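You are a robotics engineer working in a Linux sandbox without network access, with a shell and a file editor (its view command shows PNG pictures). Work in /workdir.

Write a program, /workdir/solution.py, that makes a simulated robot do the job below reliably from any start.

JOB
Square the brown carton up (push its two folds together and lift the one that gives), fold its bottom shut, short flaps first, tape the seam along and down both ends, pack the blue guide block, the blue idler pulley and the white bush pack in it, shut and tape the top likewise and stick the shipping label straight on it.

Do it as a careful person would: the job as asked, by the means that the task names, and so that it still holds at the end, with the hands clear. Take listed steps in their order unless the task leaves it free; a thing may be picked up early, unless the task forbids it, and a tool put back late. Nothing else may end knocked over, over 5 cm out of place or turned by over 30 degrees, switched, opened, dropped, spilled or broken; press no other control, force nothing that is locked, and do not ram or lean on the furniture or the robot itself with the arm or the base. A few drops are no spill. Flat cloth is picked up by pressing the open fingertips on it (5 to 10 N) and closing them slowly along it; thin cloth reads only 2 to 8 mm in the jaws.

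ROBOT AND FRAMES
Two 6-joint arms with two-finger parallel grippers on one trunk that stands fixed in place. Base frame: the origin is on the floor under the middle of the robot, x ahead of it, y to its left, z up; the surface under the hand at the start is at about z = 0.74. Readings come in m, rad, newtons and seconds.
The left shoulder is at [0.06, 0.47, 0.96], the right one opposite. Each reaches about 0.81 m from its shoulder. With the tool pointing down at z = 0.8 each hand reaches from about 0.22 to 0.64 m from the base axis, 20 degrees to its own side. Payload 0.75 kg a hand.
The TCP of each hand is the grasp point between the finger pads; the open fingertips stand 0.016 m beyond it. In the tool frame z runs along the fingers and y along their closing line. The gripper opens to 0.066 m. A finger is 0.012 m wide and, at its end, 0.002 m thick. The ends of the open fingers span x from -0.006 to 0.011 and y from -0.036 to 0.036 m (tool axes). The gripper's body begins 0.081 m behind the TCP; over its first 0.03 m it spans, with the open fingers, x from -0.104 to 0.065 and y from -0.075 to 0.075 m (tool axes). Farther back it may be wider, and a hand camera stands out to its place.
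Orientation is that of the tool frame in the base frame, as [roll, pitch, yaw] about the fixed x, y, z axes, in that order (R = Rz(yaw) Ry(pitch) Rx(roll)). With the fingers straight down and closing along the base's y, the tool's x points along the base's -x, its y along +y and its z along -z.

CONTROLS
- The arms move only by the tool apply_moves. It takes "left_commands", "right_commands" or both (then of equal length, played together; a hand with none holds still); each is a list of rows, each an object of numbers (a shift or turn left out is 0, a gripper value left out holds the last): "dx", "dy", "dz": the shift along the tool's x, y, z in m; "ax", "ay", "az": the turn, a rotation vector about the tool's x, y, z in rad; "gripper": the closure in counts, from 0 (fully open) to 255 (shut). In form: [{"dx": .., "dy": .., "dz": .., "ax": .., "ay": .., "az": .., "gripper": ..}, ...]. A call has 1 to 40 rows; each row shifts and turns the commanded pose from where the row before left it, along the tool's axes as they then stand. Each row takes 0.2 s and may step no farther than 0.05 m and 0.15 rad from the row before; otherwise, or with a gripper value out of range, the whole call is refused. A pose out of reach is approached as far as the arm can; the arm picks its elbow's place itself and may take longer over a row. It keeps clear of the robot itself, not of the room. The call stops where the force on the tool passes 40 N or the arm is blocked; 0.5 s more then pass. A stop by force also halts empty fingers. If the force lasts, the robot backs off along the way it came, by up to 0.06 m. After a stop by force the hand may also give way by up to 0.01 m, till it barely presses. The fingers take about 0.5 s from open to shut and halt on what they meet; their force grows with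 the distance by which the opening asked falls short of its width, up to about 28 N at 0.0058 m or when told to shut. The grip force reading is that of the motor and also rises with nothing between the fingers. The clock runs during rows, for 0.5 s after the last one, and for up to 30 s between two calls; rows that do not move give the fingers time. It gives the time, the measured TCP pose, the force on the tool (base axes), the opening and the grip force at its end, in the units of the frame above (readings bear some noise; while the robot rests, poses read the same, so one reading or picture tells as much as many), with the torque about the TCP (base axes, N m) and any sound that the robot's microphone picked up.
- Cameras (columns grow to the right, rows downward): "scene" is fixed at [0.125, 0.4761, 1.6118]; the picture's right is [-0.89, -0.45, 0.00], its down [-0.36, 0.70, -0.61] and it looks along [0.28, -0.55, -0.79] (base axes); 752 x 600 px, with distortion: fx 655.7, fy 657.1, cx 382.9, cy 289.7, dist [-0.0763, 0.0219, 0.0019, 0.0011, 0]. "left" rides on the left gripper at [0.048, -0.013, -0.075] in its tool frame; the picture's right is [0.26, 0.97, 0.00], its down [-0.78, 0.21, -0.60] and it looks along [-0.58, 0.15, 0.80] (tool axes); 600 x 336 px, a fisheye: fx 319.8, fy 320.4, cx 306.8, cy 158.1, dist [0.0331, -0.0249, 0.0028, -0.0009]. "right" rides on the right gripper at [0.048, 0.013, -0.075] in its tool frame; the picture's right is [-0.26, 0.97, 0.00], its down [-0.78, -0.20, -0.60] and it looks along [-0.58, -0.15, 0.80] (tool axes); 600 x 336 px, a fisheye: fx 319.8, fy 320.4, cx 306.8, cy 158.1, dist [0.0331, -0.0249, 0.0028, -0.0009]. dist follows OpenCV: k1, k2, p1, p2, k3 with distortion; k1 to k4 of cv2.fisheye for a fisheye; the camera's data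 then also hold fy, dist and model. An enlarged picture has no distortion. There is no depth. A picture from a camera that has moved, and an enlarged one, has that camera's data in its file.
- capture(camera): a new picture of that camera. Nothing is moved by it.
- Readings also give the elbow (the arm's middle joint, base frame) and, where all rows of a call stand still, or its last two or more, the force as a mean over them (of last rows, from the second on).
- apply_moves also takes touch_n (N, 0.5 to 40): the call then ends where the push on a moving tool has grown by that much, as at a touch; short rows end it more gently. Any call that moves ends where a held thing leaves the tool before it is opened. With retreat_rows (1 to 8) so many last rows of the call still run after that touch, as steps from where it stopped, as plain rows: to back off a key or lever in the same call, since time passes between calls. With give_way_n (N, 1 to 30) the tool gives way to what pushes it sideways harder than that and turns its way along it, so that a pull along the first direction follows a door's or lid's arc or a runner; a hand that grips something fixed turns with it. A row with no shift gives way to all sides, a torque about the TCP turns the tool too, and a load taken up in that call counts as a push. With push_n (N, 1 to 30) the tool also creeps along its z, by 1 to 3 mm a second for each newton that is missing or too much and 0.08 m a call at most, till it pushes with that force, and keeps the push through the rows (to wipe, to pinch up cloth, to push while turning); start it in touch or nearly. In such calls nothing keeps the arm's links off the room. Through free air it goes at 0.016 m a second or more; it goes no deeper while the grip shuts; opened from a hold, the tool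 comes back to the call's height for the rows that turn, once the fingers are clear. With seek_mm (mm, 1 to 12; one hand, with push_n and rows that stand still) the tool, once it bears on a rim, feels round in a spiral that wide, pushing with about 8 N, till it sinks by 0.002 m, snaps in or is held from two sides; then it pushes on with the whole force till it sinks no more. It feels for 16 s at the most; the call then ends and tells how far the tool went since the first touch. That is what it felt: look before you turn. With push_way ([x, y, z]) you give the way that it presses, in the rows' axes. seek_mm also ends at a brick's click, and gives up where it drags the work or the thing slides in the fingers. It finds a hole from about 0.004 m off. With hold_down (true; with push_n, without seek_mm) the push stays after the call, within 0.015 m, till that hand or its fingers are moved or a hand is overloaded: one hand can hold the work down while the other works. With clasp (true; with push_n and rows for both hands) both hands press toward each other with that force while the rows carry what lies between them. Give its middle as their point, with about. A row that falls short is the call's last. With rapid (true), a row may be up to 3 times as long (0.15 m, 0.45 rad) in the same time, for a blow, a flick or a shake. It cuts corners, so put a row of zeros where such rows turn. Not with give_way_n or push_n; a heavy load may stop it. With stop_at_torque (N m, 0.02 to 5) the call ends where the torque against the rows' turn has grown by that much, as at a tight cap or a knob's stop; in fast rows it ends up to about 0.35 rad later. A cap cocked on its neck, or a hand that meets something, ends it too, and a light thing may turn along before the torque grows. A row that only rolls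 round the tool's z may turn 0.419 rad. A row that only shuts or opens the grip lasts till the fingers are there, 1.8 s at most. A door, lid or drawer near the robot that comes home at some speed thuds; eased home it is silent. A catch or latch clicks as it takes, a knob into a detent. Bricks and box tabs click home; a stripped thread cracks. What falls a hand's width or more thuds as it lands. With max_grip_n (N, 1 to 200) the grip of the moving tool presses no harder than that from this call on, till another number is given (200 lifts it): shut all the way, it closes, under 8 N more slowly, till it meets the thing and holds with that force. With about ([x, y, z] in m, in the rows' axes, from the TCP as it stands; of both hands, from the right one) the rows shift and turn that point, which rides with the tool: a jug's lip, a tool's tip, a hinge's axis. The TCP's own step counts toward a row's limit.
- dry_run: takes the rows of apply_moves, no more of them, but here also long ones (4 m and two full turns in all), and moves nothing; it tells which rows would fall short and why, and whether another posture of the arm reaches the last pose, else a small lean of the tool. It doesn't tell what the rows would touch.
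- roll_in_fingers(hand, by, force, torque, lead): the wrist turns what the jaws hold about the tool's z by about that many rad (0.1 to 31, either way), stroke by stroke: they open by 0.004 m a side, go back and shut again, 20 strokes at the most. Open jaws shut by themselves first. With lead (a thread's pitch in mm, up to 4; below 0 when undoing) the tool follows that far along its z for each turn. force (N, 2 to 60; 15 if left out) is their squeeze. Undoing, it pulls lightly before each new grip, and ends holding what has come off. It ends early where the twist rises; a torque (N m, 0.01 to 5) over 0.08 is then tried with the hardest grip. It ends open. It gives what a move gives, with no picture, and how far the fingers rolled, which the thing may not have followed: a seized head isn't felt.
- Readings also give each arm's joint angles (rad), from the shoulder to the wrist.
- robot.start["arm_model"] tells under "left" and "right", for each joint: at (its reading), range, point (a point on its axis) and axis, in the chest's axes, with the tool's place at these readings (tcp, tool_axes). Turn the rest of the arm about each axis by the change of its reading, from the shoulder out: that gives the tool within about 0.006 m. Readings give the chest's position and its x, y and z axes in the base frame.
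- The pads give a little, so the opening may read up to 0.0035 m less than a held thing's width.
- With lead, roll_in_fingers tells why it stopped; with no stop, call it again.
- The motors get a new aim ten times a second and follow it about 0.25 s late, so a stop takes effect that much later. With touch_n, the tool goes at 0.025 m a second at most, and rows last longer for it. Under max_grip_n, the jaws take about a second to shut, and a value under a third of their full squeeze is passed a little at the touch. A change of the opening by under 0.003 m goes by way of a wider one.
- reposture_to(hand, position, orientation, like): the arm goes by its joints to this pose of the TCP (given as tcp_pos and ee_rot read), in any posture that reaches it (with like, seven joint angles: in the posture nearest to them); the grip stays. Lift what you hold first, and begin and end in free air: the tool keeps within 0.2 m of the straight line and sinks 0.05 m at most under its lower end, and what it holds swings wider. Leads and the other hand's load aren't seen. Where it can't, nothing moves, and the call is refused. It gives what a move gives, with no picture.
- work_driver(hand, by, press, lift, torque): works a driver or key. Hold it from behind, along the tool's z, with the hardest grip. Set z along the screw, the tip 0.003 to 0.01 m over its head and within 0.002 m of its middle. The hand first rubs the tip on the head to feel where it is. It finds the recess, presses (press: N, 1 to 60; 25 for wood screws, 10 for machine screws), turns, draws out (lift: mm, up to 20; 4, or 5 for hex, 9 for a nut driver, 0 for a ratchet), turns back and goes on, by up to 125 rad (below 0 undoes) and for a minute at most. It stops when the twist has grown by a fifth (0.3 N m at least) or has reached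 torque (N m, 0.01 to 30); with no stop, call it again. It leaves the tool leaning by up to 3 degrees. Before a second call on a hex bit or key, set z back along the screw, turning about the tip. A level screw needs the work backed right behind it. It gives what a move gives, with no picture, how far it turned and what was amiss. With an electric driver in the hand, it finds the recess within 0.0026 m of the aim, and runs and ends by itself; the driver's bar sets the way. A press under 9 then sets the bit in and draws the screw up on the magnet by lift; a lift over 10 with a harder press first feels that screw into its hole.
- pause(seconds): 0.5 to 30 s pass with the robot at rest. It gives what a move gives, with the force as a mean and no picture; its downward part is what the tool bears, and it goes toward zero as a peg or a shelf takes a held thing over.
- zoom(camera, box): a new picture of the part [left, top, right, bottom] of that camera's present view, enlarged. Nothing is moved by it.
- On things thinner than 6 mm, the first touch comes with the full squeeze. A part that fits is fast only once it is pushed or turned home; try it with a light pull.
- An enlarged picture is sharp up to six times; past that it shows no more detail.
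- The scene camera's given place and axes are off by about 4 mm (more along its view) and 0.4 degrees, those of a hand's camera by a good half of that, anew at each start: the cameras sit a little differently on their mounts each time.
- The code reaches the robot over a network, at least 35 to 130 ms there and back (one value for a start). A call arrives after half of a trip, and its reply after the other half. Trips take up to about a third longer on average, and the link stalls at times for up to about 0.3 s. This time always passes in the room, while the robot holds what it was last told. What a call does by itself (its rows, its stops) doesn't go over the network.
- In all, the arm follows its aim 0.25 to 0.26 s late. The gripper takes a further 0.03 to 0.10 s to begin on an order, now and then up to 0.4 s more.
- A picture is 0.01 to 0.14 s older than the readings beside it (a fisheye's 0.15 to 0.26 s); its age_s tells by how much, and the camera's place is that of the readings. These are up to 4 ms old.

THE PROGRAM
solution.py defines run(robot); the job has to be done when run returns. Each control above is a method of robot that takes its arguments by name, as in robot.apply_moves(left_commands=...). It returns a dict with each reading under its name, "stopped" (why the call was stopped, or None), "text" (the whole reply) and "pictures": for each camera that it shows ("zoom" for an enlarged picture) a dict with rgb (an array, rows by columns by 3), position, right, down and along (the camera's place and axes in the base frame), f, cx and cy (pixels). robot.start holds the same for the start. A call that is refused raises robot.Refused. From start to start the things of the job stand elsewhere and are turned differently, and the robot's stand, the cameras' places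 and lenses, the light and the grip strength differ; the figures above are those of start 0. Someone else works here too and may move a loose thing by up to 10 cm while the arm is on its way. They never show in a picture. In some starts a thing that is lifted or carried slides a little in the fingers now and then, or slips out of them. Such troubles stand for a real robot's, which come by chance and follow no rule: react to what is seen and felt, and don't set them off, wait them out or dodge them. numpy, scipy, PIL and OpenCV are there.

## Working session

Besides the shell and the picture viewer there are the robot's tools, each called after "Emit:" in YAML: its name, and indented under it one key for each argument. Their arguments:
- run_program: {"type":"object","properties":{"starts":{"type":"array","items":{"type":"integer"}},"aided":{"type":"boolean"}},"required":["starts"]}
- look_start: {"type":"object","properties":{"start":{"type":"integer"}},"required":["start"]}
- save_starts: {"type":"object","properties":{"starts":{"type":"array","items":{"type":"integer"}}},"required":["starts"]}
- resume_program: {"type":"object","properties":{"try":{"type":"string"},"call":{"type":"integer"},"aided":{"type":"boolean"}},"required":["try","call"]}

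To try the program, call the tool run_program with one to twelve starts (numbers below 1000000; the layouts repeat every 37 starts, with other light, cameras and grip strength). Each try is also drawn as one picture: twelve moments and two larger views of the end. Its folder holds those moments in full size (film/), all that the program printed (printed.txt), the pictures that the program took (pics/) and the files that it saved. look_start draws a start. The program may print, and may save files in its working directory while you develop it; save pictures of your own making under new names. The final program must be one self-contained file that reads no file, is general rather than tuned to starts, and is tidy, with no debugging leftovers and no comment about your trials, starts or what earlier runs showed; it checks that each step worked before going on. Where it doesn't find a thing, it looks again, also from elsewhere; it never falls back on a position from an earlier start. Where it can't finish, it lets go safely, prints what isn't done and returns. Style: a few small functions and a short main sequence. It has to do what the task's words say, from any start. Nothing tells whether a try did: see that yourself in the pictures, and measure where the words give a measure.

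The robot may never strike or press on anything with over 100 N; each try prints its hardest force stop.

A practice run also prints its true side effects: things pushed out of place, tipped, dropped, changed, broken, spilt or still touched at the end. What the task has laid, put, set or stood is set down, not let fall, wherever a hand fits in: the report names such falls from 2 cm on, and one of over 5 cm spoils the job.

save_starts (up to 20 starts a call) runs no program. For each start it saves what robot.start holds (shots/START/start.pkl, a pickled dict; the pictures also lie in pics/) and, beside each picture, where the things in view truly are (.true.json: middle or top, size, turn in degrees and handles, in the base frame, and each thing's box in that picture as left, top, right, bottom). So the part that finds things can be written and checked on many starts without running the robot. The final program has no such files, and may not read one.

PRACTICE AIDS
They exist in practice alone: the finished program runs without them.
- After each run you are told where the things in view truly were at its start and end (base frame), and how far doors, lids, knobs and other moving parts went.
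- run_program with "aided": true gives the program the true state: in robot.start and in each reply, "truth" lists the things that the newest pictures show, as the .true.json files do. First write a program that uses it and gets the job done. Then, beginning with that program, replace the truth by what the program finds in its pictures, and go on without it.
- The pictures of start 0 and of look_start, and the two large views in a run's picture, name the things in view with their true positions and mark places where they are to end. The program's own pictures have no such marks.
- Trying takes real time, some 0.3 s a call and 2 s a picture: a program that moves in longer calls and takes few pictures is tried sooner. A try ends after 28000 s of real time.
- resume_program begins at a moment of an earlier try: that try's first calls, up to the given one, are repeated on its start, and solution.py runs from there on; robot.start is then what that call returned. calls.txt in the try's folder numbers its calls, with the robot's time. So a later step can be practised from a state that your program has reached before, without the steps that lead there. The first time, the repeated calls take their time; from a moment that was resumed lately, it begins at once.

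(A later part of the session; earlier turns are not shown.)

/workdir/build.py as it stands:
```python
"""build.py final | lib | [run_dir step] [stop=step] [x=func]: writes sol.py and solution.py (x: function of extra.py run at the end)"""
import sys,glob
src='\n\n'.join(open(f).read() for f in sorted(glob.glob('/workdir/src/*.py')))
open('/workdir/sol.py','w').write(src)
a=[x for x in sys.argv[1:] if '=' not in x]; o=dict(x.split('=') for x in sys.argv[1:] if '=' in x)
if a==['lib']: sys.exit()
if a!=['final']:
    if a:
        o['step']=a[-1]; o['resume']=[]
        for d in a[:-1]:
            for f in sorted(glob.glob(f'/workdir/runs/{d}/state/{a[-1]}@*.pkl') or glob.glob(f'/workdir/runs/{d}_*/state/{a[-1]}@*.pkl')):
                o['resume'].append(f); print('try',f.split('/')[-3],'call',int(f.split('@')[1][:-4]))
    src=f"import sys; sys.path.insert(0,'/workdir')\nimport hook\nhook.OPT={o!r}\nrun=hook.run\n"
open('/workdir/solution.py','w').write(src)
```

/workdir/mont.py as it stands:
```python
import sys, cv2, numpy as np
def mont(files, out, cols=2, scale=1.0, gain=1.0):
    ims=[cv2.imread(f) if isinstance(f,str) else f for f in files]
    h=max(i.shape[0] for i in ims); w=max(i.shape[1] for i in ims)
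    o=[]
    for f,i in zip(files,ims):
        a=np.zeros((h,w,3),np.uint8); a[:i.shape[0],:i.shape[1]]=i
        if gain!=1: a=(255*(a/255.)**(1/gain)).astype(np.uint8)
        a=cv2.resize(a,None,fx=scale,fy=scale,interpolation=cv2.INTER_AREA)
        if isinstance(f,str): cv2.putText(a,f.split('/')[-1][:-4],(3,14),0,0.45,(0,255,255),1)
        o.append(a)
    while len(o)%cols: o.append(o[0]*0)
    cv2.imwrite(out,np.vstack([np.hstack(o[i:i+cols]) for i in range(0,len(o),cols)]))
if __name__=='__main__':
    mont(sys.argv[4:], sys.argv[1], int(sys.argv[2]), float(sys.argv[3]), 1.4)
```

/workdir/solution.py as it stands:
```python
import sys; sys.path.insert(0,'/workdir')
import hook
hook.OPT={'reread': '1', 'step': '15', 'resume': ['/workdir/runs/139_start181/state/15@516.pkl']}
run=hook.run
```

```bash
cd /workdir && grep -n "fetch_gun\|see tape gun" runs/140_start181/log.txt | cut -c1-170 | head -50; python3 build.py final; cp solution.py tmp/final_141.py; rm -rf tmp/src_141; cp -r src tmp/src_141; fs=""; for s in 178 179 180 182 183 184 185 186 187 188 189; do fs="$fs $(ls runs/138_start$s/film/11_*.png | head -1)"; done; python3 mont.py tmp/a.png 4 0.6 $fs $(ls runs/140_start181/film/11_*.png | head -1)
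```

```text
42:    see tape gun48/180 787,-544 y75.5 m0.51 ERR 75,-11 y-3.5
43:    see tape gun111/90 754,-541 y77.5 m0.33 ERR 42,-8 y-1.5
46:    see tape gun48/180 788,-540 y75.0 m0.46 ERR 76,-7 y-4.0
47:    see tape gun111/90 745,-545 y81.5 m0.30 ERR 33,-12 y2.5
52:    see tape gun48/180 787,-544 y75.5 m0.54 ERR 75,-11 y-3.5
53:    see tape gun48/180 787,-544 y75.5 m0.54 ERR 75,-11 y-3.5
54:    see tape gun111/90 755,-540 y77.5 m0.34 ERR 42,-7 y-1.5
55:    see tape gun111/90 754,-540 y78.0 m0.34 ERR 41,-7 y-1.0
58:    see tape gun48/180 787,-538 y76.0 m0.44 ERR 75,-5 y-3.0
59:    see tape gun111/90 745,-545 y82.0 m0.29 ERR 32,-12 y3.0
60:[568] 1424s fetch_gun<take_gun | r 787,-540,926 e 0,4,-5 f -7,1,-0 o30 || C? 380,-161,792 y36 up90 p0 w89
61:[569] 1426s fetch_gun<take_gun | r 787,-541,849 e 1,3,-2 f -4,0,-0 o30 <gun 80,-34,40 104,-125,29 t176> || C? 380,-161,792 y36 up90 p0 w89
62:[570] 1427s settle<fetch_gun | r 786,-544,847 e -1,-0,-4 f -3,0,-0 o30 <gun 78,-31,40 101,-122,29 t176> || C? 380,-161,792 y36 up90 p0 w89
63:[571] 1430s fetch_gun<take_gun | r 718,-534,804 e 5,-6,13 f 9,-1,15 o30 <gun 45,-31,8 65,-123,-7 t174> || C 380,-161,792 y36 up90 p0 w89 rt90
64:[572] 1432s fetch_gun<take_gun | r 672,-524,909 e -2,-0,-8 f 1,-1,-2 o66 || C 380,-161,792 y36 up90 p0 w89 rt90
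69:    see tape gun48/180 718,-528 y81.5 m0.55 ERR 73,-2 y-2.5
70:    see tape gun111/90 690,-529 y82.0 m0.31 ERR 45,-3 y-2.0
73:    see tape gun48/180 720,-528 y81.0 m0.55 ERR 75,-2 y-3.0
74:[582] 1452s fetch_gun<take_gun | r 723,-526,932 e 3,2,1 f -1,1,2 o30 || C 380,-161,792 y36 up90 p0 w89 rt90
75:[583] 1453s fetch_gun<take_gun | r 719,-525,846 e -2,3,-5 f -7,-2,0 o30 <gun 54,-38,65 75,-131,64 t176> || C 380,-161,792 y36 up90 p0 w89 rt90
76:[584] 1454s settle<fetch_gun | r 720,-527,846 e -1,1,-5 f -6,1,1 o30 <gun 55,-36,65 76,-129,64 t176> || C 380,-161,792 y36 up90 p0 w89 rt90
77:[585] 1459s fetch_gun<take_gun | r 513,-487,801 e 9,-4,10 f 7,-2,15 o30 <gun 12,-34,30 -16,-124,40 t178> || C 380,-161,792 y36 up90 p0 w89 bb90 bt90 ft90 lt92 rt90
78:[586] 1461s fetch_gun<take_gun | r 484,-481,926 e 1,-1,-1 f -0,1,-4 o66 || C 380,-161,792 y36 up90 p0 w89 bb90 bt90 ft90 lt92 rt90
83:    see tape gun48/180 519,-484 y116.0 m0.65 ERR 62,29 y-2.0
84:    see tape gun48/180 579,-609 y-70.0 m0.37 ERR 122,-96 y-8.0
87:    see tape gun48/180 519,-484 y116.5 m0.72 ERR 62,29 y-1.5
88:[596] 1483s fetch_gun<take_gun | r 568,-644,890 e -0,-0,-2 f -4,1,1 o66 || C 380,-161,792 y36 up90 p0 w89 rt90
89:[597] 1485s fetch_gun<take_gun | r 567,-642,811 e -1,2,-1 f 0,-0,1 o66 || C 380,-161,792 y36 up90 p0 w89 rt90
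90:[598] 1486s settle<fetch_gun | r 569,-643,810 e 1,1,-2 f -6,1,0 o66 || C 380,-161,792 y36 up90 p0 w89 rt90
91:[599] 1490s fetch_gun<take_gun | r 565,-644,820 e -3,-0,-12 f 2,0,-6 o22 || C 380,-161,792 y36 up90 p0 w89 rt90
92:[601] 1501s fetch_gun<take_gun | r 483,-533,1061 e 1,0,-3 f -3,0,-6 o22 ROLLER -251,-194,5 sl122 hand75 F -2,2,-6 t119 || C 380,-161,792 y36 up90 p0 w89 bt90 rt90
93:[603] 1512s fetch_gun<take_gun | r 380,-564,756 e 2,-2,4 f -8,1,19 o22 || C 380,-161,792 y36 up90 p0 w89 bt90 ft90 rt90
94:[604] 1514s fetch_gun<take_gun | r 367,-564,892 e -1,-0,1 f 0,-0,-2 o66 || C 380,-161,792 y36 up90 p0 w89 bt90 ft90 rt90
97:    see tape gun53/0 540,-496 y15.0 m0.82 ERR 22,0 y0.0
106:    see tape gun53/0 548,-573 y19.0 m0.85 ERR 22,-0 y-1.0
```

View /workdir/tmp/a.png

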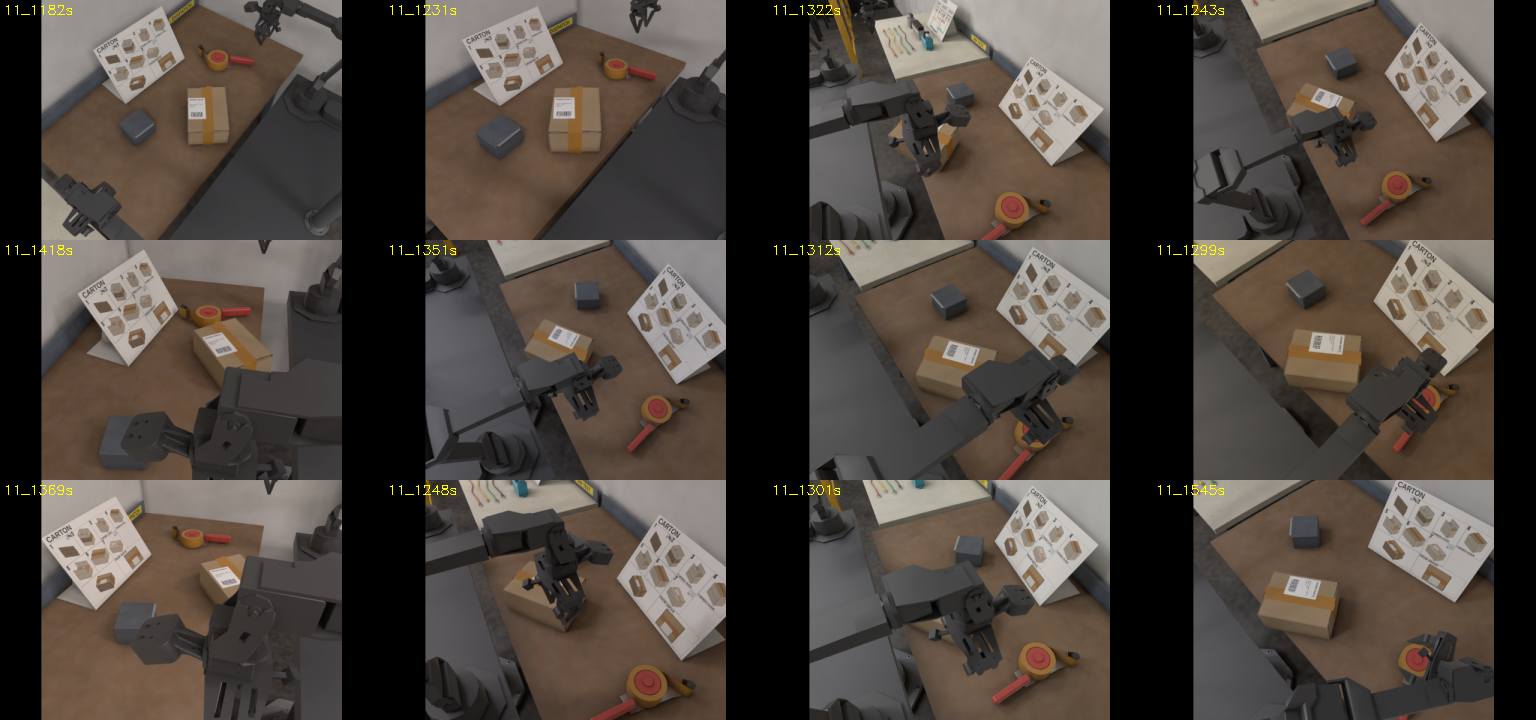

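Emit:
run_program:
  starts: [190,191,192,193,194,195,196,197,198,199,200,201]

```text
start 190: the program ran to its end; ended at 1290 s after 503 calls; force stops 0; side effects: none; picture: runs/141_start190/film.png
truly, at the start (base frame, m): brown carton middle [0.41, -0.029, 0.742], turned -76.0 degrees; blue guide block middle [0.357, 0.188, 0.754], turned 62.0 degrees; brown carton inside top [0.367, -0.04, 0.828], turned -76.0 degrees; blue idler pulley middle [0.416, 0.351, 0.753], turned 60.0 degrees; white bush pack middle [0.319, 0.318, 0.755], turned 113.0 degrees; shipping label middle [0.529, 0.192, 0.815], turned -82.0 degrees; brown carton left bottom flap middle [0.314, -0.016, 0.749], turned to 0.0 degrees (shut 90.0, open 0.0); brown carton front bottom flap middle [0.319, -0.051, 0.742], turned to 0.0 degrees (shut 90.0, open 0.0); brown carton left wall middle [0.401, 0.005, 0.749], turned to 2.0 degrees (shut 90.0, open 0.0); brown carton back bottom flap middle [0.36, -0.216, 0.752], turned to 0.0 degrees (shut 90.0, open 0.0); brown carton back wall middle [0.451, -0.194, 0.752], turned to 178.0 degrees (shut 90.0, open 0.0); label feeder middle [0.555, 0.196, 0.777], turned -82.0 degrees; brown carton left top flap middle [0.489, 0.027, 0.749], turned to 0.0 degrees (shut 90.0, open 0.0); brown carton front top flap middle [0.501, -0.006, 0.742], turned to 0.0 degrees (shut 90.0, open 0.0); brown carton right bottom flap middle [0.372, -0.249, 0.745], turned to -0.0 degrees (shut 90.0, open 0.0); brown carton right wall middle [0.46, -0.228, 0.745], turned to 2.0 degrees (shut 90.0, open 0.0)
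truly, at the end (base frame, m): brown carton middle [0.462, -0.104, 0.792], turned -52.0 degrees; shipping label middle [0.428, -0.139, 0.845], turned -142.0 degrees; red tape gun middle [0.459, -0.419, 0.769], turned 13.0 degrees; brown carton right top flap middle [0.443, -0.221, 0.839], turned to 90.0 degrees (shut 90.0, open 0.0); brown carton back top flap middle [0.362, -0.188, 0.843], turned to 90.1 degrees (shut 90.0, open 0.0); brown carton back wall middle [0.328, -0.214, 0.792], turned to 91.2 degrees (shut 90.0, open 0.0); brown carton right wall middle [0.47, -0.255, 0.792], turned to 88.8 degrees (shut 90.0, open 0.0); brown carton front top flap middle [0.428, -0.131, 0.843], turned to 90.3 degrees (shut 90.0, open 0.0); brown carton left top flap middle [0.347, -0.097, 0.838], turned to 91.2 degrees (shut 90.0, open 0.0)
truly, parts that move: brown carton left bottom flap turns from 90 (shut) to 0 (open) degrees: 0 at the start, 0 to 149.3 on the way, 89.8 at the end; brown carton front bottom flap turns from 90 (shut) to 0 (open) degrees: 0 at the start, 0 to 90.4 on the way, 90 at the end; brown carton left wall turns from 90 (shut) to 0 (open) degrees: 2 at the start, 2 to 134.8 on the way, 88.8 at the end; brown carton back bottom flap turns from 90 (shut) to 0 (open) degrees: 0 at the start, 0 to 90.5 on the way, 90 at the end; brown carton back wall turns from 90 (shut) to 0 (open) degrees: 178 at the start, 45.2 to 178 on the way, 91.2 at the end; brown carton left top flap turns from 90 (shut) to 0 (open) degrees: 0 at the start, 0 to 149.6 on the way, 91.2 at the end; brown carton front top flap turns from 90 (shut) to 0 (open) degrees: 0 at the start, -0.4 to 90.3 on the way, 90.3 at the end; brown carton right bottom flap turns from 90 (shut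) to 0 (open) degrees: -0 at the start, -0 to 156.1 on the way, 89.7 at the end

start 191: the program ran to its end; ended at 1259 s after 510 calls; force stops 0; side effects: none; picture: runs/141_start191/film.png
truly, at the start (base frame, m): brown carton middle [0.47, -0.165, 0.742], turned -90.0 degrees; blue guide block middle [0.43, 0.058, 0.754], turned 64.0 degrees; brown carton inside top [0.425, -0.165, 0.828], turned -90.0 degrees; blue idler pulley middle [0.343, 0.202, 0.753], turned 3.0 degrees; white bush pack middle [0.459, 0.184, 0.755], turned -126.0 degrees; shipping label middle [0.585, 0.07, 0.815], turned -90.0 degrees; brown carton back wall middle [0.47, -0.335, 0.752], turned to 178.0 degrees (shut 90.0, open 0.0); brown carton back top flap middle [0.564, -0.335, 0.752], turned to 0.0 degrees (shut 90.0, open 0.0); brown carton back bottom flap middle [0.376, -0.335, 0.752], turned to 0.0 degrees (shut 90.0, open 0.0); brown carton left wall middle [0.47, -0.13, 0.749], turned to 2.0 degrees (shut 90.0, open 0.0); brown carton front top flap middle [0.564, -0.165, 0.742], turned to 0.0 degrees (shut 90.0, open 0.0); brown carton front bottom flap middle [0.376, -0.165, 0.742], turned to 0.0 degrees (shut 90.0, open 0.0); brown carton left top flap middle [0.56, -0.13, 0.749], turned to 0.0 degrees (shut 90.0, open 0.0); brown carton left bottom flap middle [0.38, -0.13, 0.749], turned to 0.0 degrees (shut 90.0, open 0.0); red tape gun middle [0.484, -0.586, 0.769], turned 10.0 degrees; leaflet middle [0.879, -0.27, 0.873], turned -90.0 degrees
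truly, at the end (base frame, m): brown carton middle [0.46, -0.105, 0.792], turned -51.0 degrees; shipping label middle [0.425, -0.138, 0.845], turned -142.0 degrees; brown carton right top flap middle [0.442, -0.222, 0.839], turned to 90.4 degrees (shut 90.0, open 0.0); red tape gun middle [0.484, -0.587, 0.769], turned 10.0 degrees; brown carton back top flap middle [0.36, -0.189, 0.843], turned to 90.1 degrees (shut 90.0, open 0.0); brown carton back wall middle [0.327, -0.216, 0.792], turned to 91.2 degrees (shut 90.0, open 0.0); brown carton right wall middle [0.469, -0.256, 0.792], turned to 88.8 degrees (shut 90.0, open 0.0); brown carton front top flap middle [0.427, -0.132, 0.843], turned to 90.3 degrees (shut 90.0, open 0.0); brown carton left top flap middle [0.345, -0.098, 0.838], turned to 91.9 degrees (shut 90.0, open 0.0)
truly, parts that move: brown carton back wall turns from 90 (shut) to 0 (open) degrees: 178 at the start, 45 to 178 on the way, 91.2 at the end; brown carton back top flap turns from 90 (shut) to 0 (open) degrees: 0 at the start, -0.6 to 90.3 on the way, 90.1 at the end; brown carton back bottom flap turns from 90 (shut) to 0 (open) degrees: 0 at the start, 0 to 90.4 on the way, 90 at the end; brown carton left wall turns from 90 (shut) to 0 (open) degrees: 2 at the start, 2 to 135 on the way, 88.8 at the end; brown carton front top flap turns from 90 (shut) to 0 (open) degrees: 0 at the start, 0 to 90.4 on the way, 90.3 at the end; brown carton front bottom flap turns from 90 (shut) to 0 (open) degrees: 0 at the start, 0 to 90.3 on the way, 90 at the end; brown carton left top flap turns from 90 (shut) to 0 (open) degrees: 0 at the start, 0 to 150.8 on the way, 91.9 at the end; brown carton left bottom flap turns from 90 (shut) to 0 (open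) degrees: 0 at the start, 0 to 150.8 on the way, 89.7 at the end

start 192: the program ran to its end; ended at 1452 s after 581 calls; force stops 1, the hardest at 44 N; side effects: none; picture: runs/141_start192/film.png
truly, at the start (base frame, m): brown carton middle [0.512, -0.151, 0.742], turned -94.0 degrees; blue guide block middle [0.336, 0.079, 0.754], turned 101.0 degrees; brown carton inside top [0.468, -0.148, 0.828], turned -94.0 degrees; blue idler pulley middle [0.432, 0.199, 0.753], turned 135.0 degrees; white bush pack middle [0.479, 0.063, 0.755], turned 103.0 degrees; shipping label middle [0.585, 0.12, 0.815], turned -90.0 degrees; brown carton back bottom flap middle [0.408, -0.314, 0.752], turned to 0.0 degrees (shut 90.0, open 0.0); brown carton front bottom flap middle [0.419, -0.145, 0.742], turned to 0.0 degrees (shut 90.0, open 0.0); brown carton left bottom flap middle [0.425, -0.11, 0.749], turned to 0.0 degrees (shut 90.0, open 0.0); brown carton back wall middle [0.501, -0.32, 0.752], turned to 178.0 degrees (shut 90.0, open 0.0); brown carton left wall middle [0.514, -0.116, 0.749], turned to 2.0 degrees (shut 90.0, open 0.0); brown carton back top flap middle [0.595, -0.326, 0.752], turned to 0.0 degrees (shut 90.0, open 0.0); brown carton front top flap middle [0.606, -0.157, 0.742], turned to 0.0 degrees (shut 90.0, open 0.0); brown carton left top flap middle [0.604, -0.121, 0.749], turned to 0.0 degrees (shut 90.0, open 0.0); label feeder middle [0.611, 0.12, 0.777], turned -90.0 degrees; red tape gun middle [0.484, -0.536, 0.769], turned 10.0 degrees
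truly, at the end (base frame, m): brown carton middle [0.459, -0.11, 0.792], turned -52.0 degrees; shipping label middle [0.429, -0.14, 0.845], turned -142.0 degrees; brown carton right top flap middle [0.439, -0.227, 0.839], turned to 90.0 degrees (shut 90.0, open 0.0); red tape gun middle [0.488, -0.532, 0.769], turned 10.0 degrees; brown carton back top flap middle [0.358, -0.193, 0.843], turned to 90.1 degrees (shut 90.0, open 0.0); brown carton right wall middle [0.466, -0.261, 0.792], turned to 88.8 degrees (shut 90.0, open 0.0); brown carton back wall middle [0.324, -0.219, 0.792], turned to 91.2 degrees (shut 90.0, open 0.0); brown carton front top flap middle [0.425, -0.137, 0.843], turned to 90.3 degrees (shut 90.0, open 0.0); brown carton left top flap middle [0.344, -0.102, 0.838], turned to 91.9 degrees (shut 90.0, open 0.0)
truly, parts that move: brown carton back bottom flap turns from 90 (shut) to 0 (open) degrees: 0 at the start, 0 to 90.5 on the way, 90 at the end; brown carton front bottom flap turns from 90 (shut) to 0 (open) degrees: 0 at the start, 0 to 90.4 on the way, 90 at the end; brown carton left bottom flap turns from 90 (shut) to 0 (open) degrees: 0 at the start, 0 to 150.6 on the way, 89.7 at the end; brown carton back wall turns from 90 (shut) to 0 (open) degrees: 178 at the start, 45 to 178 on the way, 91.2 at the end; brown carton left wall turns from 90 (shut) to 0 (open) degrees: 2 at the start, 2 to 135 on the way, 88.8 at the end; brown carton back top flap turns from 90 (shut) to 0 (open) degrees: 0 at the start, -0.9 to 90.3 on the way, 90.1 at the end; brown carton front top flap turns from 90 (shut) to 0 (open) degrees: 0 at the start, -0.3 to 90.4 on the way, 90.3 at the end; brown carton left top flap turns from 90 (shut) to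 0 (open) degrees: 0 at the start, 0 to 150.7 on the way, 91.9 at the end

start 193: the program ran to its end; ended at 1307 s after 526 calls; force stops 0; side effects: none; picture: runs/141_start193/film.png
truly, at the start (base frame, m): brown carton middle [0.463, -0.121, 0.742], turned -95.0 degrees; blue guide block middle [0.334, 0.073, 0.754], turned -71.0 degrees; brown carton inside top [0.419, -0.117, 0.828], turned -95.0 degrees; blue idler pulley middle [0.316, 0.175, 0.753], turned -105.0 degrees; white bush pack middle [0.403, 0.222, 0.755], turned 66.0 degrees; shipping label middle [0.527, 0.203, 0.815], turned -95.0 degrees; label feeder middle [0.552, 0.201, 0.777], turned -95.0 degrees; brown carton left bottom flap middle [0.377, -0.079, 0.749], turned to 0.0 degrees (shut 90.0, open 0.0); brown carton front bottom flap middle [0.37, -0.113, 0.742], turned to 0.0 degrees (shut 90.0, open 0.0); brown carton left wall middle [0.466, -0.086, 0.749], turned to 2.0 degrees (shut 90.0, open 0.0); brown carton back bottom flap middle [0.355, -0.282, 0.752], turned to 0.0 degrees (shut 90.0, open 0.0); brown carton left top flap middle [0.556, -0.094, 0.749], turned to 0.0 degrees (shut 90.0, open 0.0); brown carton front top flap middle [0.557, -0.129, 0.742], turned to 0.0 degrees (shut 90.0, open 0.0); brown carton back wall middle [0.449, -0.29, 0.752], turned to 178.0 degrees (shut 90.0, open 0.0)
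truly, at the end (base frame, m): brown carton middle [0.458, -0.108, 0.792], turned -52.0 degrees; shipping label middle [0.423, -0.139, 0.845], turned -141.0 degrees; brown carton right top flap middle [0.439, -0.225, 0.839], turned to 90.0 degrees (shut 90.0, open 0.0); brown carton back top flap middle [0.358, -0.192, 0.843], turned to 90.1 degrees (shut 90.0, open 0.0); red tape gun middle [0.493, -0.572, 0.769], turned 20.0 degrees; brown carton right wall middle [0.466, -0.259, 0.792], turned to 88.8 degrees (shut 90.0, open 0.0); brown carton back wall middle [0.324, -0.219, 0.792], turned to 91.2 degrees (shut 90.0, open 0.0); brown carton front top flap middle [0.424, -0.135, 0.843], turned to 90.3 degrees (shut 90.0, open 0.0); brown carton left top flap middle [0.343, -0.101, 0.838], turned to 91.9 degrees (shut 90.0, open 0.0)
truly, parts that move: brown carton left bottom flap turns from 90 (shut) to 0 (open) degrees: 0 at the start, 0 to 150.5 on the way, 89.8 at the end; brown carton front bottom flap turns from 90 (shut) to 0 (open) degrees: 0 at the start, 0 to 90.4 on the way, 90 at the end; brown carton left wall turns from 90 (shut) to 0 (open) degrees: 2 at the start, 2 to 135 on the way, 88.8 at the end; brown carton back bottom flap turns from 90 (shut) to 0 (open) degrees: 0 at the start, 0 to 90.5 on the way, 90 at the end; brown carton left top flap turns from 90 (shut) to 0 (open) degrees: 0 at the start, 0 to 150.7 on the way, 91.9 at the end; brown carton front top flap turns from 90 (shut) to 0 (open) degrees: 0 at the start, -1.1 to 90.4 on the way, 90.3 at the end; brown carton back wall turns from 90 (shut) to 0 (open) degrees: 178 at the start, 45 to 178 on the way, 91.2 at the end; brown carton back top flap turns from 90 (shut) to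 0 (open) degrees: 0 at the start, -0.1 to 90.3 on the way, 90.1 at the end

start 194: the program ran to its end; ended at 1302 s after 530 calls; force stops 1, the hardest at 40 N; side effects: none; picture: runs/141_start194/film.png
truly, at the start (base frame, m): brown carton middle [0.457, -0.167, 0.742], turned -99.0 degrees; blue guide block middle [0.442, 0.02, 0.754], turned -86.0 degrees; brown carton inside top [0.413, -0.161, 0.829], turned -99.0 degrees; blue idler pulley middle [0.422, 0.248, 0.753], turned 8.0 degrees; white bush pack middle [0.354, 0.153, 0.755], turned -24.0 degrees; shipping label middle [0.583, 0.036, 0.815], turned -98.0 degrees; brown carton left bottom flap middle [0.373, -0.119, 0.749], turned to 0.0 degrees (shut 90.0, open 0.0); brown carton front bottom flap middle [0.364, -0.153, 0.742], turned to 0.0 degrees (shut 90.0, open 0.0); brown carton left wall middle [0.462, -0.133, 0.749], turned to 2.0 degrees (shut 90.0, open 0.0); brown carton back bottom flap middle [0.338, -0.321, 0.752], turned to 0.0 degrees (shut 90.0, open 0.0); brown carton back wall middle [0.431, -0.335, 0.752], turned to 178.0 degrees (shut 90.0, open 0.0); brown carton right bottom flap middle [0.337, -0.356, 0.745], turned to -0.0 degrees (shut 90.0, open 0.0); brown carton left top flap middle [0.551, -0.146, 0.749], turned to 0.0 degrees (shut 90.0, open 0.0); brown carton front top flap middle [0.55, -0.182, 0.742], turned to 0.0 degrees (shut 90.0, open 0.0); brown carton right wall middle [0.426, -0.37, 0.745], turned to 2.0 degrees (shut 90.0, open 0.0); brown carton back top flap middle [0.524, -0.349, 0.752], turned to 0.0 degrees (shut 90.0, open 0.0)
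truly, at the end (base frame, m): brown carton middle [0.455, -0.106, 0.792], turned -52.0 degrees; shipping label middle [0.422, -0.136, 0.845], turned -143.0 degrees; brown carton right top flap middle [0.435, -0.225, 0.837], turned to 92.8 degrees (shut 90.0, open 0.0); brown carton back top flap middle [0.356, -0.191, 0.843], turned to 90.0 degrees (shut 90.0, open 0.0); brown carton back wall middle [0.322, -0.218, 0.792], turned to 92.2 degrees (shut 90.0, open 0.0); brown carton right wall middle [0.463, -0.258, 0.792], turned to 87.8 degrees (shut 90.0, open 0.0); red tape gun middle [0.546, -0.542, 0.769], turned 26.0 degrees; brown carton front top flap middle [0.421, -0.132, 0.843], turned to 90.3 degrees (shut 90.0, open 0.0); brown carton left top flap middle [0.341, -0.099, 0.838], turned to 92.1 degrees (shut 90.0, open 0.0)
truly, parts that move: brown carton left bottom flap turns from 90 (shut) to 0 (open) degrees: 0 at the start, 0 to 150.1 on the way, 89.8 at the end; brown carton front bottom flap turns from 90 (shut) to 0 (open) degrees: 0 at the start, 0 to 90.3 on the way, 90 at the end; brown carton left wall turns from 90 (shut) to 0 (open) degrees: 2 at the start, 2 to 135 on the way, 87.8 at the end; brown carton back bottom flap turns from 90 (shut) to 0 (open) degrees: 0 at the start, 0 to 90.4 on the way, 90 at the end; brown carton back wall turns from 90 (shut) to 0 (open) degrees: 178 at the start, 45 to 178 on the way, 92.2 at the end; brown carton right bottom flap turns from 90 (shut) to 0 (open) degrees: -0 at the start, -0 to 155.6 on the way, 89.7 at the end; brown carton left top flap turns from 90 (shut) to 0 (open) degrees: 0 at the start, 0 to 151 on the way, 92.1 at the end; brown carton front top flap turns from 90 (shut) to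 0 (open) degrees: 0 at the start, -0.5 to 90.4 on the way, 90.3 at the end

start 195: the program ran to its end; ended at 1280 s after 545 calls; force stops 0; side effects: none; picture: runs/141_start195/film.png
truly, at the start (base frame, m): brown carton middle [0.463, -0.055, 0.742], turned -71.0 degrees; blue guide block middle [0.474, 0.188, 0.754], turned -166.0 degrees; brown carton inside top [0.421, -0.07, 0.828], turned -71.0 degrees; blue idler pulley middle [0.444, 0.338, 0.753], turned -171.0 degrees; white bush pack middle [0.34, 0.189, 0.755], turned 127.0 degrees; shipping label middle [0.634, 0.123, 0.815], turned -105.0 degrees; brown carton left bottom flap middle [0.367, -0.051, 0.749], turned to 0.0 degrees (shut 90.0, open 0.0); brown carton front bottom flap middle [0.374, -0.086, 0.742], turned to 0.0 degrees (shut 90.0, open 0.0); brown carton left wall middle [0.452, -0.022, 0.749], turned to 2.0 degrees (shut 90.0, open 0.0); brown carton back bottom flap middle [0.429, -0.246, 0.752], turned to 0.0 degrees (shut 90.0, open 0.0); brown carton left top flap middle [0.537, 0.007, 0.749], turned to 0.0 degrees (shut 90.0, open 0.0); label feeder middle [0.659, 0.116, 0.777], turned -105.0 degrees; brown carton right bottom flap middle [0.444, -0.278, 0.745], turned to -0.0 degrees (shut 90.0, open 0.0); brown carton back wall middle [0.518, -0.216, 0.752], turned to 178.0 degrees (shut 90.0, open 0.0); brown carton front top flap middle [0.552, -0.025, 0.742], turned to 0.0 degrees (shut 90.0, open 0.0); brown carton right wall middle [0.529, -0.25, 0.745], turned to 2.0 degrees (shut 90.0, open 0.0)
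truly, at the end (base frame, m): brown carton middle [0.463, -0.113, 0.792], turned -53.0 degrees; shipping label middle [0.428, -0.143, 0.845], turned -144.0 degrees; brown carton right top flap middle [0.442, -0.231, 0.835], turned to 94.9 degrees (shut 90.0, open 0.0); brown carton back top flap middle [0.362, -0.196, 0.843], turned to 90.1 degrees (shut 90.0, open 0.0); brown carton right wall middle [0.469, -0.265, 0.792], turned to 88.0 degrees (shut 90.0, open 0.0); brown carton back wall middle [0.328, -0.222, 0.792], turned to 92.0 degrees (shut 90.0, open 0.0); brown carton front top flap middle [0.428, -0.139, 0.843], turned to 90.3 degrees (shut 90.0, open 0.0); red tape gun middle [0.6, -0.47, 0.769], turned -11.0 degrees; brown carton left top flap middle [0.349, -0.104, 0.838], turned to 92.0 degrees (shut 90.0, open 0.0)
truly, parts that move: brown carton left bottom flap turns from 90 (shut) to 0 (open) degrees: 0 at the start, 0 to 150.4 on the way, 89.8 at the end; brown carton front bottom flap turns from 90 (shut) to 0 (open) degrees: 0 at the start, 0 to 90.3 on the way, 90 at the end; brown carton left wall turns from 90 (shut) to 0 (open) degrees: 2 at the start, 2 to 135 on the way, 88 at the end; brown carton back bottom flap turns from 90 (shut) to 0 (open) degrees: 0 at the start, 0 to 90.5 on the way, 90 at the end; brown carton left top flap turns from 90 (shut) to 0 (open) degrees: 0 at the start, 0 to 150.9 on the way, 92 at the end; brown carton right bottom flap turns from 90 (shut) to 0 (open) degrees: -0 at the start, -0 to 157.3 on the way, 89.7 at the end; brown carton back wall turns from 90 (shut) to 0 (open) degrees: 178 at the start, 45 to 178 on the way, 92 at the end; brown carton front top flap turns from 90 (shut) to 0 (open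) degrees: 0 at the start, -0.8 to 90.4 on the way, 90.3 at the end

start 196: the program ran to its end; ended at 1401 s after 570 calls; force stops 0; side effects: none; picture: runs/141_start196/film.png
truly, at the start (base frame, m): brown carton middle [0.42, -0.165, 0.742], turned -90.0 degrees; blue guide block middle [0.381, 0.054, 0.754], turned 40.0 degrees; brown carton inside top [0.375, -0.165, 0.828], turned -90.0 degrees; blue idler pulley middle [0.453, 0.199, 0.753], turned 148.0 degrees; white bush pack middle [0.311, 0.226, 0.755], turned 125.0 degrees; shipping label middle [0.535, 0.07, 0.815], turned -90.0 degrees; brown carton left bottom flap middle [0.33, -0.13, 0.749], turned to 0.0 degrees (shut 90.0, open 0.0); brown carton front bottom flap middle [0.326, -0.165, 0.742], turned to 0.0 degrees (shut 90.0, open 0.0); brown carton left wall middle [0.42, -0.13, 0.749], turned to 2.0 degrees (shut 90.0, open 0.0); label feeder middle [0.561, 0.07, 0.777], turned -90.0 degrees; brown carton back bottom flap middle [0.326, -0.335, 0.752], turned to 0.0 degrees (shut 90.0, open 0.0); brown carton back wall middle [0.42, -0.335, 0.752], turned to 178.0 degrees (shut 90.0, open 0.0); brown carton left top flap middle [0.51, -0.13, 0.749], turned to 0.0 degrees (shut 90.0, open 0.0); brown carton front top flap middle [0.514, -0.165, 0.742], turned to 0.0 degrees (shut 90.0, open 0.0); brown carton right bottom flap middle [0.33, -0.37, 0.745], turned to -0.0 degrees (shut 90.0, open 0.0); brown carton right wall middle [0.42, -0.37, 0.745], turned to 2.0 degrees (shut 90.0, open 0.0)
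truly, at the end (base frame, m): brown carton middle [0.476, -0.11, 0.792], turned -54.0 degrees; shipping label middle [0.438, -0.135, 0.845], turned -143.0 degrees; red tape gun middle [0.437, -0.598, 0.769], turned 13.0 degrees; brown carton right top flap middle [0.454, -0.229, 0.834], turned to 96.3 degrees (shut 90.0, open 0.0); brown carton back top flap middle [0.375, -0.193, 0.843], turned to 90.1 degrees (shut 90.0, open 0.0); brown carton right wall middle [0.48, -0.263, 0.792], turned to 87.8 degrees (shut 90.0, open 0.0); brown carton back wall middle [0.34, -0.219, 0.792], turned to 92.2 degrees (shut 90.0, open 0.0); brown carton front top flap middle [0.441, -0.136, 0.843], turned to 90.3 degrees (shut 90.0, open 0.0); brown carton left top flap middle [0.362, -0.101, 0.838], turned to 91.7 degrees (shut 90.0, open 0.0)
truly, parts that move: brown carton left bottom flap turns from 90 (shut) to 0 (open) degrees: 0 at the start, 0 to 151.4 on the way, 89.8 at the end; brown carton front bottom flap turns from 90 (shut) to 0 (open) degrees: 0 at the start, 0 to 90.4 on the way, 90 at the end; brown carton left wall turns from 90 (shut) to 0 (open) degrees: 2 at the start, 2 to 135 on the way, 87.8 at the end; brown carton back bottom flap turns from 90 (shut) to 0 (open) degrees: 0 at the start, 0 to 90.4 on the way, 90 at the end; brown carton back wall turns from 90 (shut) to 0 (open) degrees: 178 at the start, 45 to 178 on the way, 92.2 at the end; brown carton left top flap turns from 90 (shut) to 0 (open) degrees: 0 at the start, 0 to 150.4 on the way, 91.7 at the end; brown carton front top flap turns from 90 (shut) to 0 (open) degrees: 0 at the start, -0.4 to 90.4 on the way, 90.3 at the end; brown carton right bottom flap turns from 90 (shut) to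 0 (open) degrees: -0 at the start, -0 to 156.8 on the way, 89.7 at the end

start 197: the program ran to its end; ended at 1345 s after 542 calls; force stops 0; side effects: none; picture: runs/141_start197/film.png
truly, at the start (base frame, m): brown carton middle [0.419, -0.089, 0.742], turned -67.0 degrees; blue guide block middle [0.339, 0.104, 0.754], turned -111.0 degrees; brown carton inside top [0.378, -0.107, 0.828], turned -67.0 degrees; blue idler pulley middle [0.307, 0.222, 0.753], turned -176.0 degrees; white bush pack middle [0.421, 0.218, 0.755], turned 84.0 degrees; shipping label middle [0.609, 0.112, 0.815], turned -72.0 degrees; brown carton left bottom flap middle [0.323, -0.092, 0.749], turned to 0.0 degrees (shut 90.0, open 0.0); brown carton front bottom flap middle [0.333, -0.126, 0.742], turned to 0.0 degrees (shut 90.0, open 0.0); brown carton left wall middle [0.405, -0.057, 0.749], turned to 2.0 degrees (shut 90.0, open 0.0); brown carton left top flap middle [0.488, -0.022, 0.749], turned to 0.0 degrees (shut 90.0, open 0.0); brown carton front top flap middle [0.506, -0.053, 0.742], turned to 0.0 degrees (shut 90.0, open 0.0); brown carton back bottom flap middle [0.399, -0.282, 0.752], turned to 0.0 degrees (shut 90.0, open 0.0); brown carton back wall middle [0.486, -0.246, 0.752], turned to 178.0 degrees (shut 90.0, open 0.0); brown carton right bottom flap middle [0.417, -0.313, 0.745], turned to -0.0 degrees (shut 90.0, open 0.0); brown carton right wall middle [0.499, -0.278, 0.745], turned to 2.0 degrees (shut 90.0, open 0.0); brown carton back top flap middle [0.572, -0.209, 0.752], turned to 0.0 degrees (shut 90.0, open 0.0)
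truly, at the end (base frame, m): brown carton middle [0.455, -0.116, 0.792], turned -52.0 degrees; shipping label middle [0.418, -0.147, 0.845], turned -142.0 degrees; red tape gun middle [0.456, -0.503, 0.769], turned 29.0 degrees; brown carton right top flap middle [0.435, -0.233, 0.839], turned to 90.0 degrees (shut 90.0, open 0.0); brown carton back top flap middle [0.354, -0.198, 0.843], turned to 90.0 degrees (shut 90.0, open 0.0); brown carton back wall middle [0.32, -0.224, 0.792], turned to 91.2 degrees (shut 90.0, open 0.0); brown carton right wall middle [0.462, -0.267, 0.792], turned to 88.8 degrees (shut 90.0, open 0.0); brown carton front top flap middle [0.421, -0.142, 0.843], turned to 90.3 degrees (shut 90.0, open 0.0); brown carton left top flap middle [0.34, -0.107, 0.838], turned to 91.9 degrees (shut 90.0, open 0.0)
truly, parts that move: brown carton left bottom flap turns from 90 (shut) to 0 (open) degrees: 0 at the start, 0 to 150.1 on the way, 89.8 at the end; brown carton front bottom flap turns from 90 (shut) to 0 (open) degrees: 0 at the start, 0 to 90.3 on the way, 90 at the end; brown carton left wall turns from 90 (shut) to 0 (open) degrees: 2 at the start, 2 to 135 on the way, 88.8 at the end; brown carton left top flap turns from 90 (shut) to 0 (open) degrees: 0 at the start, 0 to 150.7 on the way, 91.9 at the end; brown carton front top flap turns from 90 (shut) to 0 (open) degrees: 0 at the start, -0.2 to 90.4 on the way, 90.3 at the end; brown carton back bottom flap turns from 90 (shut) to 0 (open) degrees: 0 at the start, 0 to 90.4 on the way, 90 at the end; brown carton back wall turns from 90 (shut) to 0 (open) degrees: 178 at the start, 45 to 178 on the way, 91.2 at the end; brown carton right bottom flap turns from 90 (shut) to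 0 (open) degrees: -0 at the start, -0 to 154.4 on the way, 89.7 at the end

start 198: the program ran to its end; ended at 1517 s after 622 calls; force stops 0; side effects: none; picture: runs/141_start198/film.png
truly, at the start (base frame, m): brown carton middle [0.354, -0.172, 0.742], turned 7.0 degrees; blue guide block middle [0.335, 0.077, 0.754], turned 50.0 degrees; brown carton inside top [0.359, -0.217, 0.828], turned 7.0 degrees; blue idler pulley middle [0.42, 0.301, 0.753], turned 165.0 degrees; white bush pack middle [0.368, 0.185, 0.755], turned 169.0 degrees; shipping label middle [0.546, 0.1, 0.815], turned -70.0 degrees; brown carton left wall middle [0.319, -0.176, 0.749], turned to 2.0 degrees (shut 90.0, open 0.0); brown carton left top flap middle [0.309, -0.087, 0.749], turned to 0.0 degrees (shut 90.0, open 0.0); brown carton front top flap middle [0.343, -0.079, 0.742], turned to 0.0 degrees (shut 90.0, open 0.0); brown carton left bottom flap middle [0.33, -0.266, 0.749], turned to 0.0 degrees (shut 90.0, open 0.0); brown carton front bottom flap middle [0.365, -0.265, 0.742], turned to 0.0 degrees (shut 90.0, open 0.0); brown carton back wall middle [0.523, -0.152, 0.752], turned to 178.0 degrees (shut 90.0, open 0.0); brown carton back top flap middle [0.512, -0.059, 0.752], turned to 0.0 degrees (shut 90.0, open 0.0); brown carton back bottom flap middle [0.534, -0.245, 0.752], turned to 0.0 degrees (shut 90.0, open 0.0); brown carton right top flap middle [0.547, -0.059, 0.745], turned to -0.0 degrees (shut 90.0, open 0.0); red tape gun middle [0.413, -0.453, 0.769], turned 17.0 degrees
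truly, at the end (base frame, m): brown carton middle [0.463, -0.103, 0.792], turned -52.0 degrees; shipping label middle [0.425, -0.131, 0.845], turned -144.0 degrees; red tape gun middle [0.416, -0.451, 0.769], turned 18.0 degrees; brown carton right top flap middle [0.443, -0.22, 0.839], turned to 90.2 degrees (shut 90.0, open 0.0); brown carton back top flap middle [0.362, -0.185, 0.843], turned to 90.0 degrees (shut 90.0, open 0.0); brown carton back wall middle [0.328, -0.212, 0.792], turned to 91.2 degrees (shut 90.0, open 0.0); brown carton right wall middle [0.47, -0.254, 0.792], turned to 88.8 degrees (shut 90.0, open 0.0); brown carton front top flap middle [0.429, -0.129, 0.843], turned to 90.3 degrees (shut 90.0, open 0.0); brown carton left top flap middle [0.348, -0.095, 0.838], turned to 92.0 degrees (shut 90.0, open 0.0)
truly, parts that move: brown carton left wall turns from 90 (shut) to 0 (open) degrees: 2 at the start, 2 to 135 on the way, 88.8 at the end; brown carton left top flap turns from 90 (shut) to 0 (open) degrees: 0 at the start, 0 to 150.9 on the way, 92 at the end; brown carton front top flap turns from 90 (shut) to 0 (open) degrees: 0 at the start, -0.1 to 90.4 on the way, 90.3 at the end; brown carton left bottom flap turns from 90 (shut) to 0 (open) degrees: 0 at the start, 0 to 149.7 on the way, 89.7 at the end; brown carton front bottom flap turns from 90 (shut) to 0 (open) degrees: 0 at the start, 0 to 90.3 on the way, 90 at the end; brown carton back wall turns from 90 (shut) to 0 (open) degrees: 178 at the start, 45 to 178 on the way, 91.2 at the end; brown carton back top flap turns from 90 (shut) to 0 (open) degrees: 0 at the start, -1.9 to 90.3 on the way, 90 at the end; brown carton back bottom flap turns from 90 (shut) to 0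 (open) degrees: 0 at the start, 0 to 90.5 on the way, 90 at the end

start 199: the program ran to its end; ended at 1372 s after 545 calls; force stops 0; side effects: none; picture: runs/141_start199/film.png
truly, at the start (base frame, m): brown carton middle [0.42, -0.065, 0.742], turned -90.0 degrees; blue guide block middle [0.345, 0.125, 0.754], turned -87.0 degrees; brown carton inside top [0.375, -0.065, 0.828], turned -90.0 degrees; blue idler pulley middle [0.286, 0.278, 0.753], turned -169.0 degrees; white bush pack middle [0.446, 0.267, 0.755], turned -21.0 degrees; shipping label middle [0.535, 0.17, 0.815], turned -90.0 degrees; label feeder middle [0.561, 0.17, 0.777], turned -90.0 degrees; brown carton left bottom flap middle [0.33, -0.03, 0.749], turned to 0.0 degrees (shut 90.0, open 0.0); brown carton front bottom flap middle [0.326, -0.065, 0.742], turned to 0.0 degrees (shut 90.0, open 0.0); brown carton back bottom flap middle [0.326, -0.235, 0.752], turned to 0.0 degrees (shut 90.0, open 0.0); brown carton left wall middle [0.42, -0.03, 0.749], turned to 2.0 degrees (shut 90.0, open 0.0); brown carton right bottom flap middle [0.33, -0.27, 0.745], turned to -0.0 degrees (shut 90.0, open 0.0); brown carton back wall middle [0.42, -0.235, 0.752], turned to 178.0 degrees (shut 90.0, open 0.0); brown carton left top flap middle [0.51, -0.03, 0.749], turned to 0.0 degrees (shut 90.0, open 0.0); brown carton right wall middle [0.42, -0.27, 0.745], turned to 2.0 degrees (shut 90.0, open 0.0); brown carton front top flap middle [0.514, -0.065, 0.742], turned to 0.0 degrees (shut 90.0, open 0.0)
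truly, at the end (base frame, m): brown carton middle [0.461, -0.097, 0.792], turned -51.0 degrees; shipping label middle [0.427, -0.125, 0.845], turned -141.0 degrees; red tape gun middle [0.436, -0.484, 0.769], turned 9.0 degrees; brown carton right top flap middle [0.444, -0.215, 0.836], turned to 93.6 degrees (shut 90.0, open 0.0); brown carton back top flap middle [0.363, -0.183, 0.843], turned to 90.1 degrees (shut 90.0, open 0.0); brown carton back wall middle [0.329, -0.211, 0.792], turned to 91.4 degrees (shut 90.0, open 0.0); brown carton right wall middle [0.473, -0.248, 0.792], turned to 88.6 degrees (shut 90.0, open 0.0); brown carton front top flap middle [0.428, -0.125, 0.843], turned to 90.3 degrees (shut 90.0, open 0.0); brown carton left top flap middle [0.346, -0.093, 0.838], turned to 91.4 degrees (shut 90.0, open 0.0)
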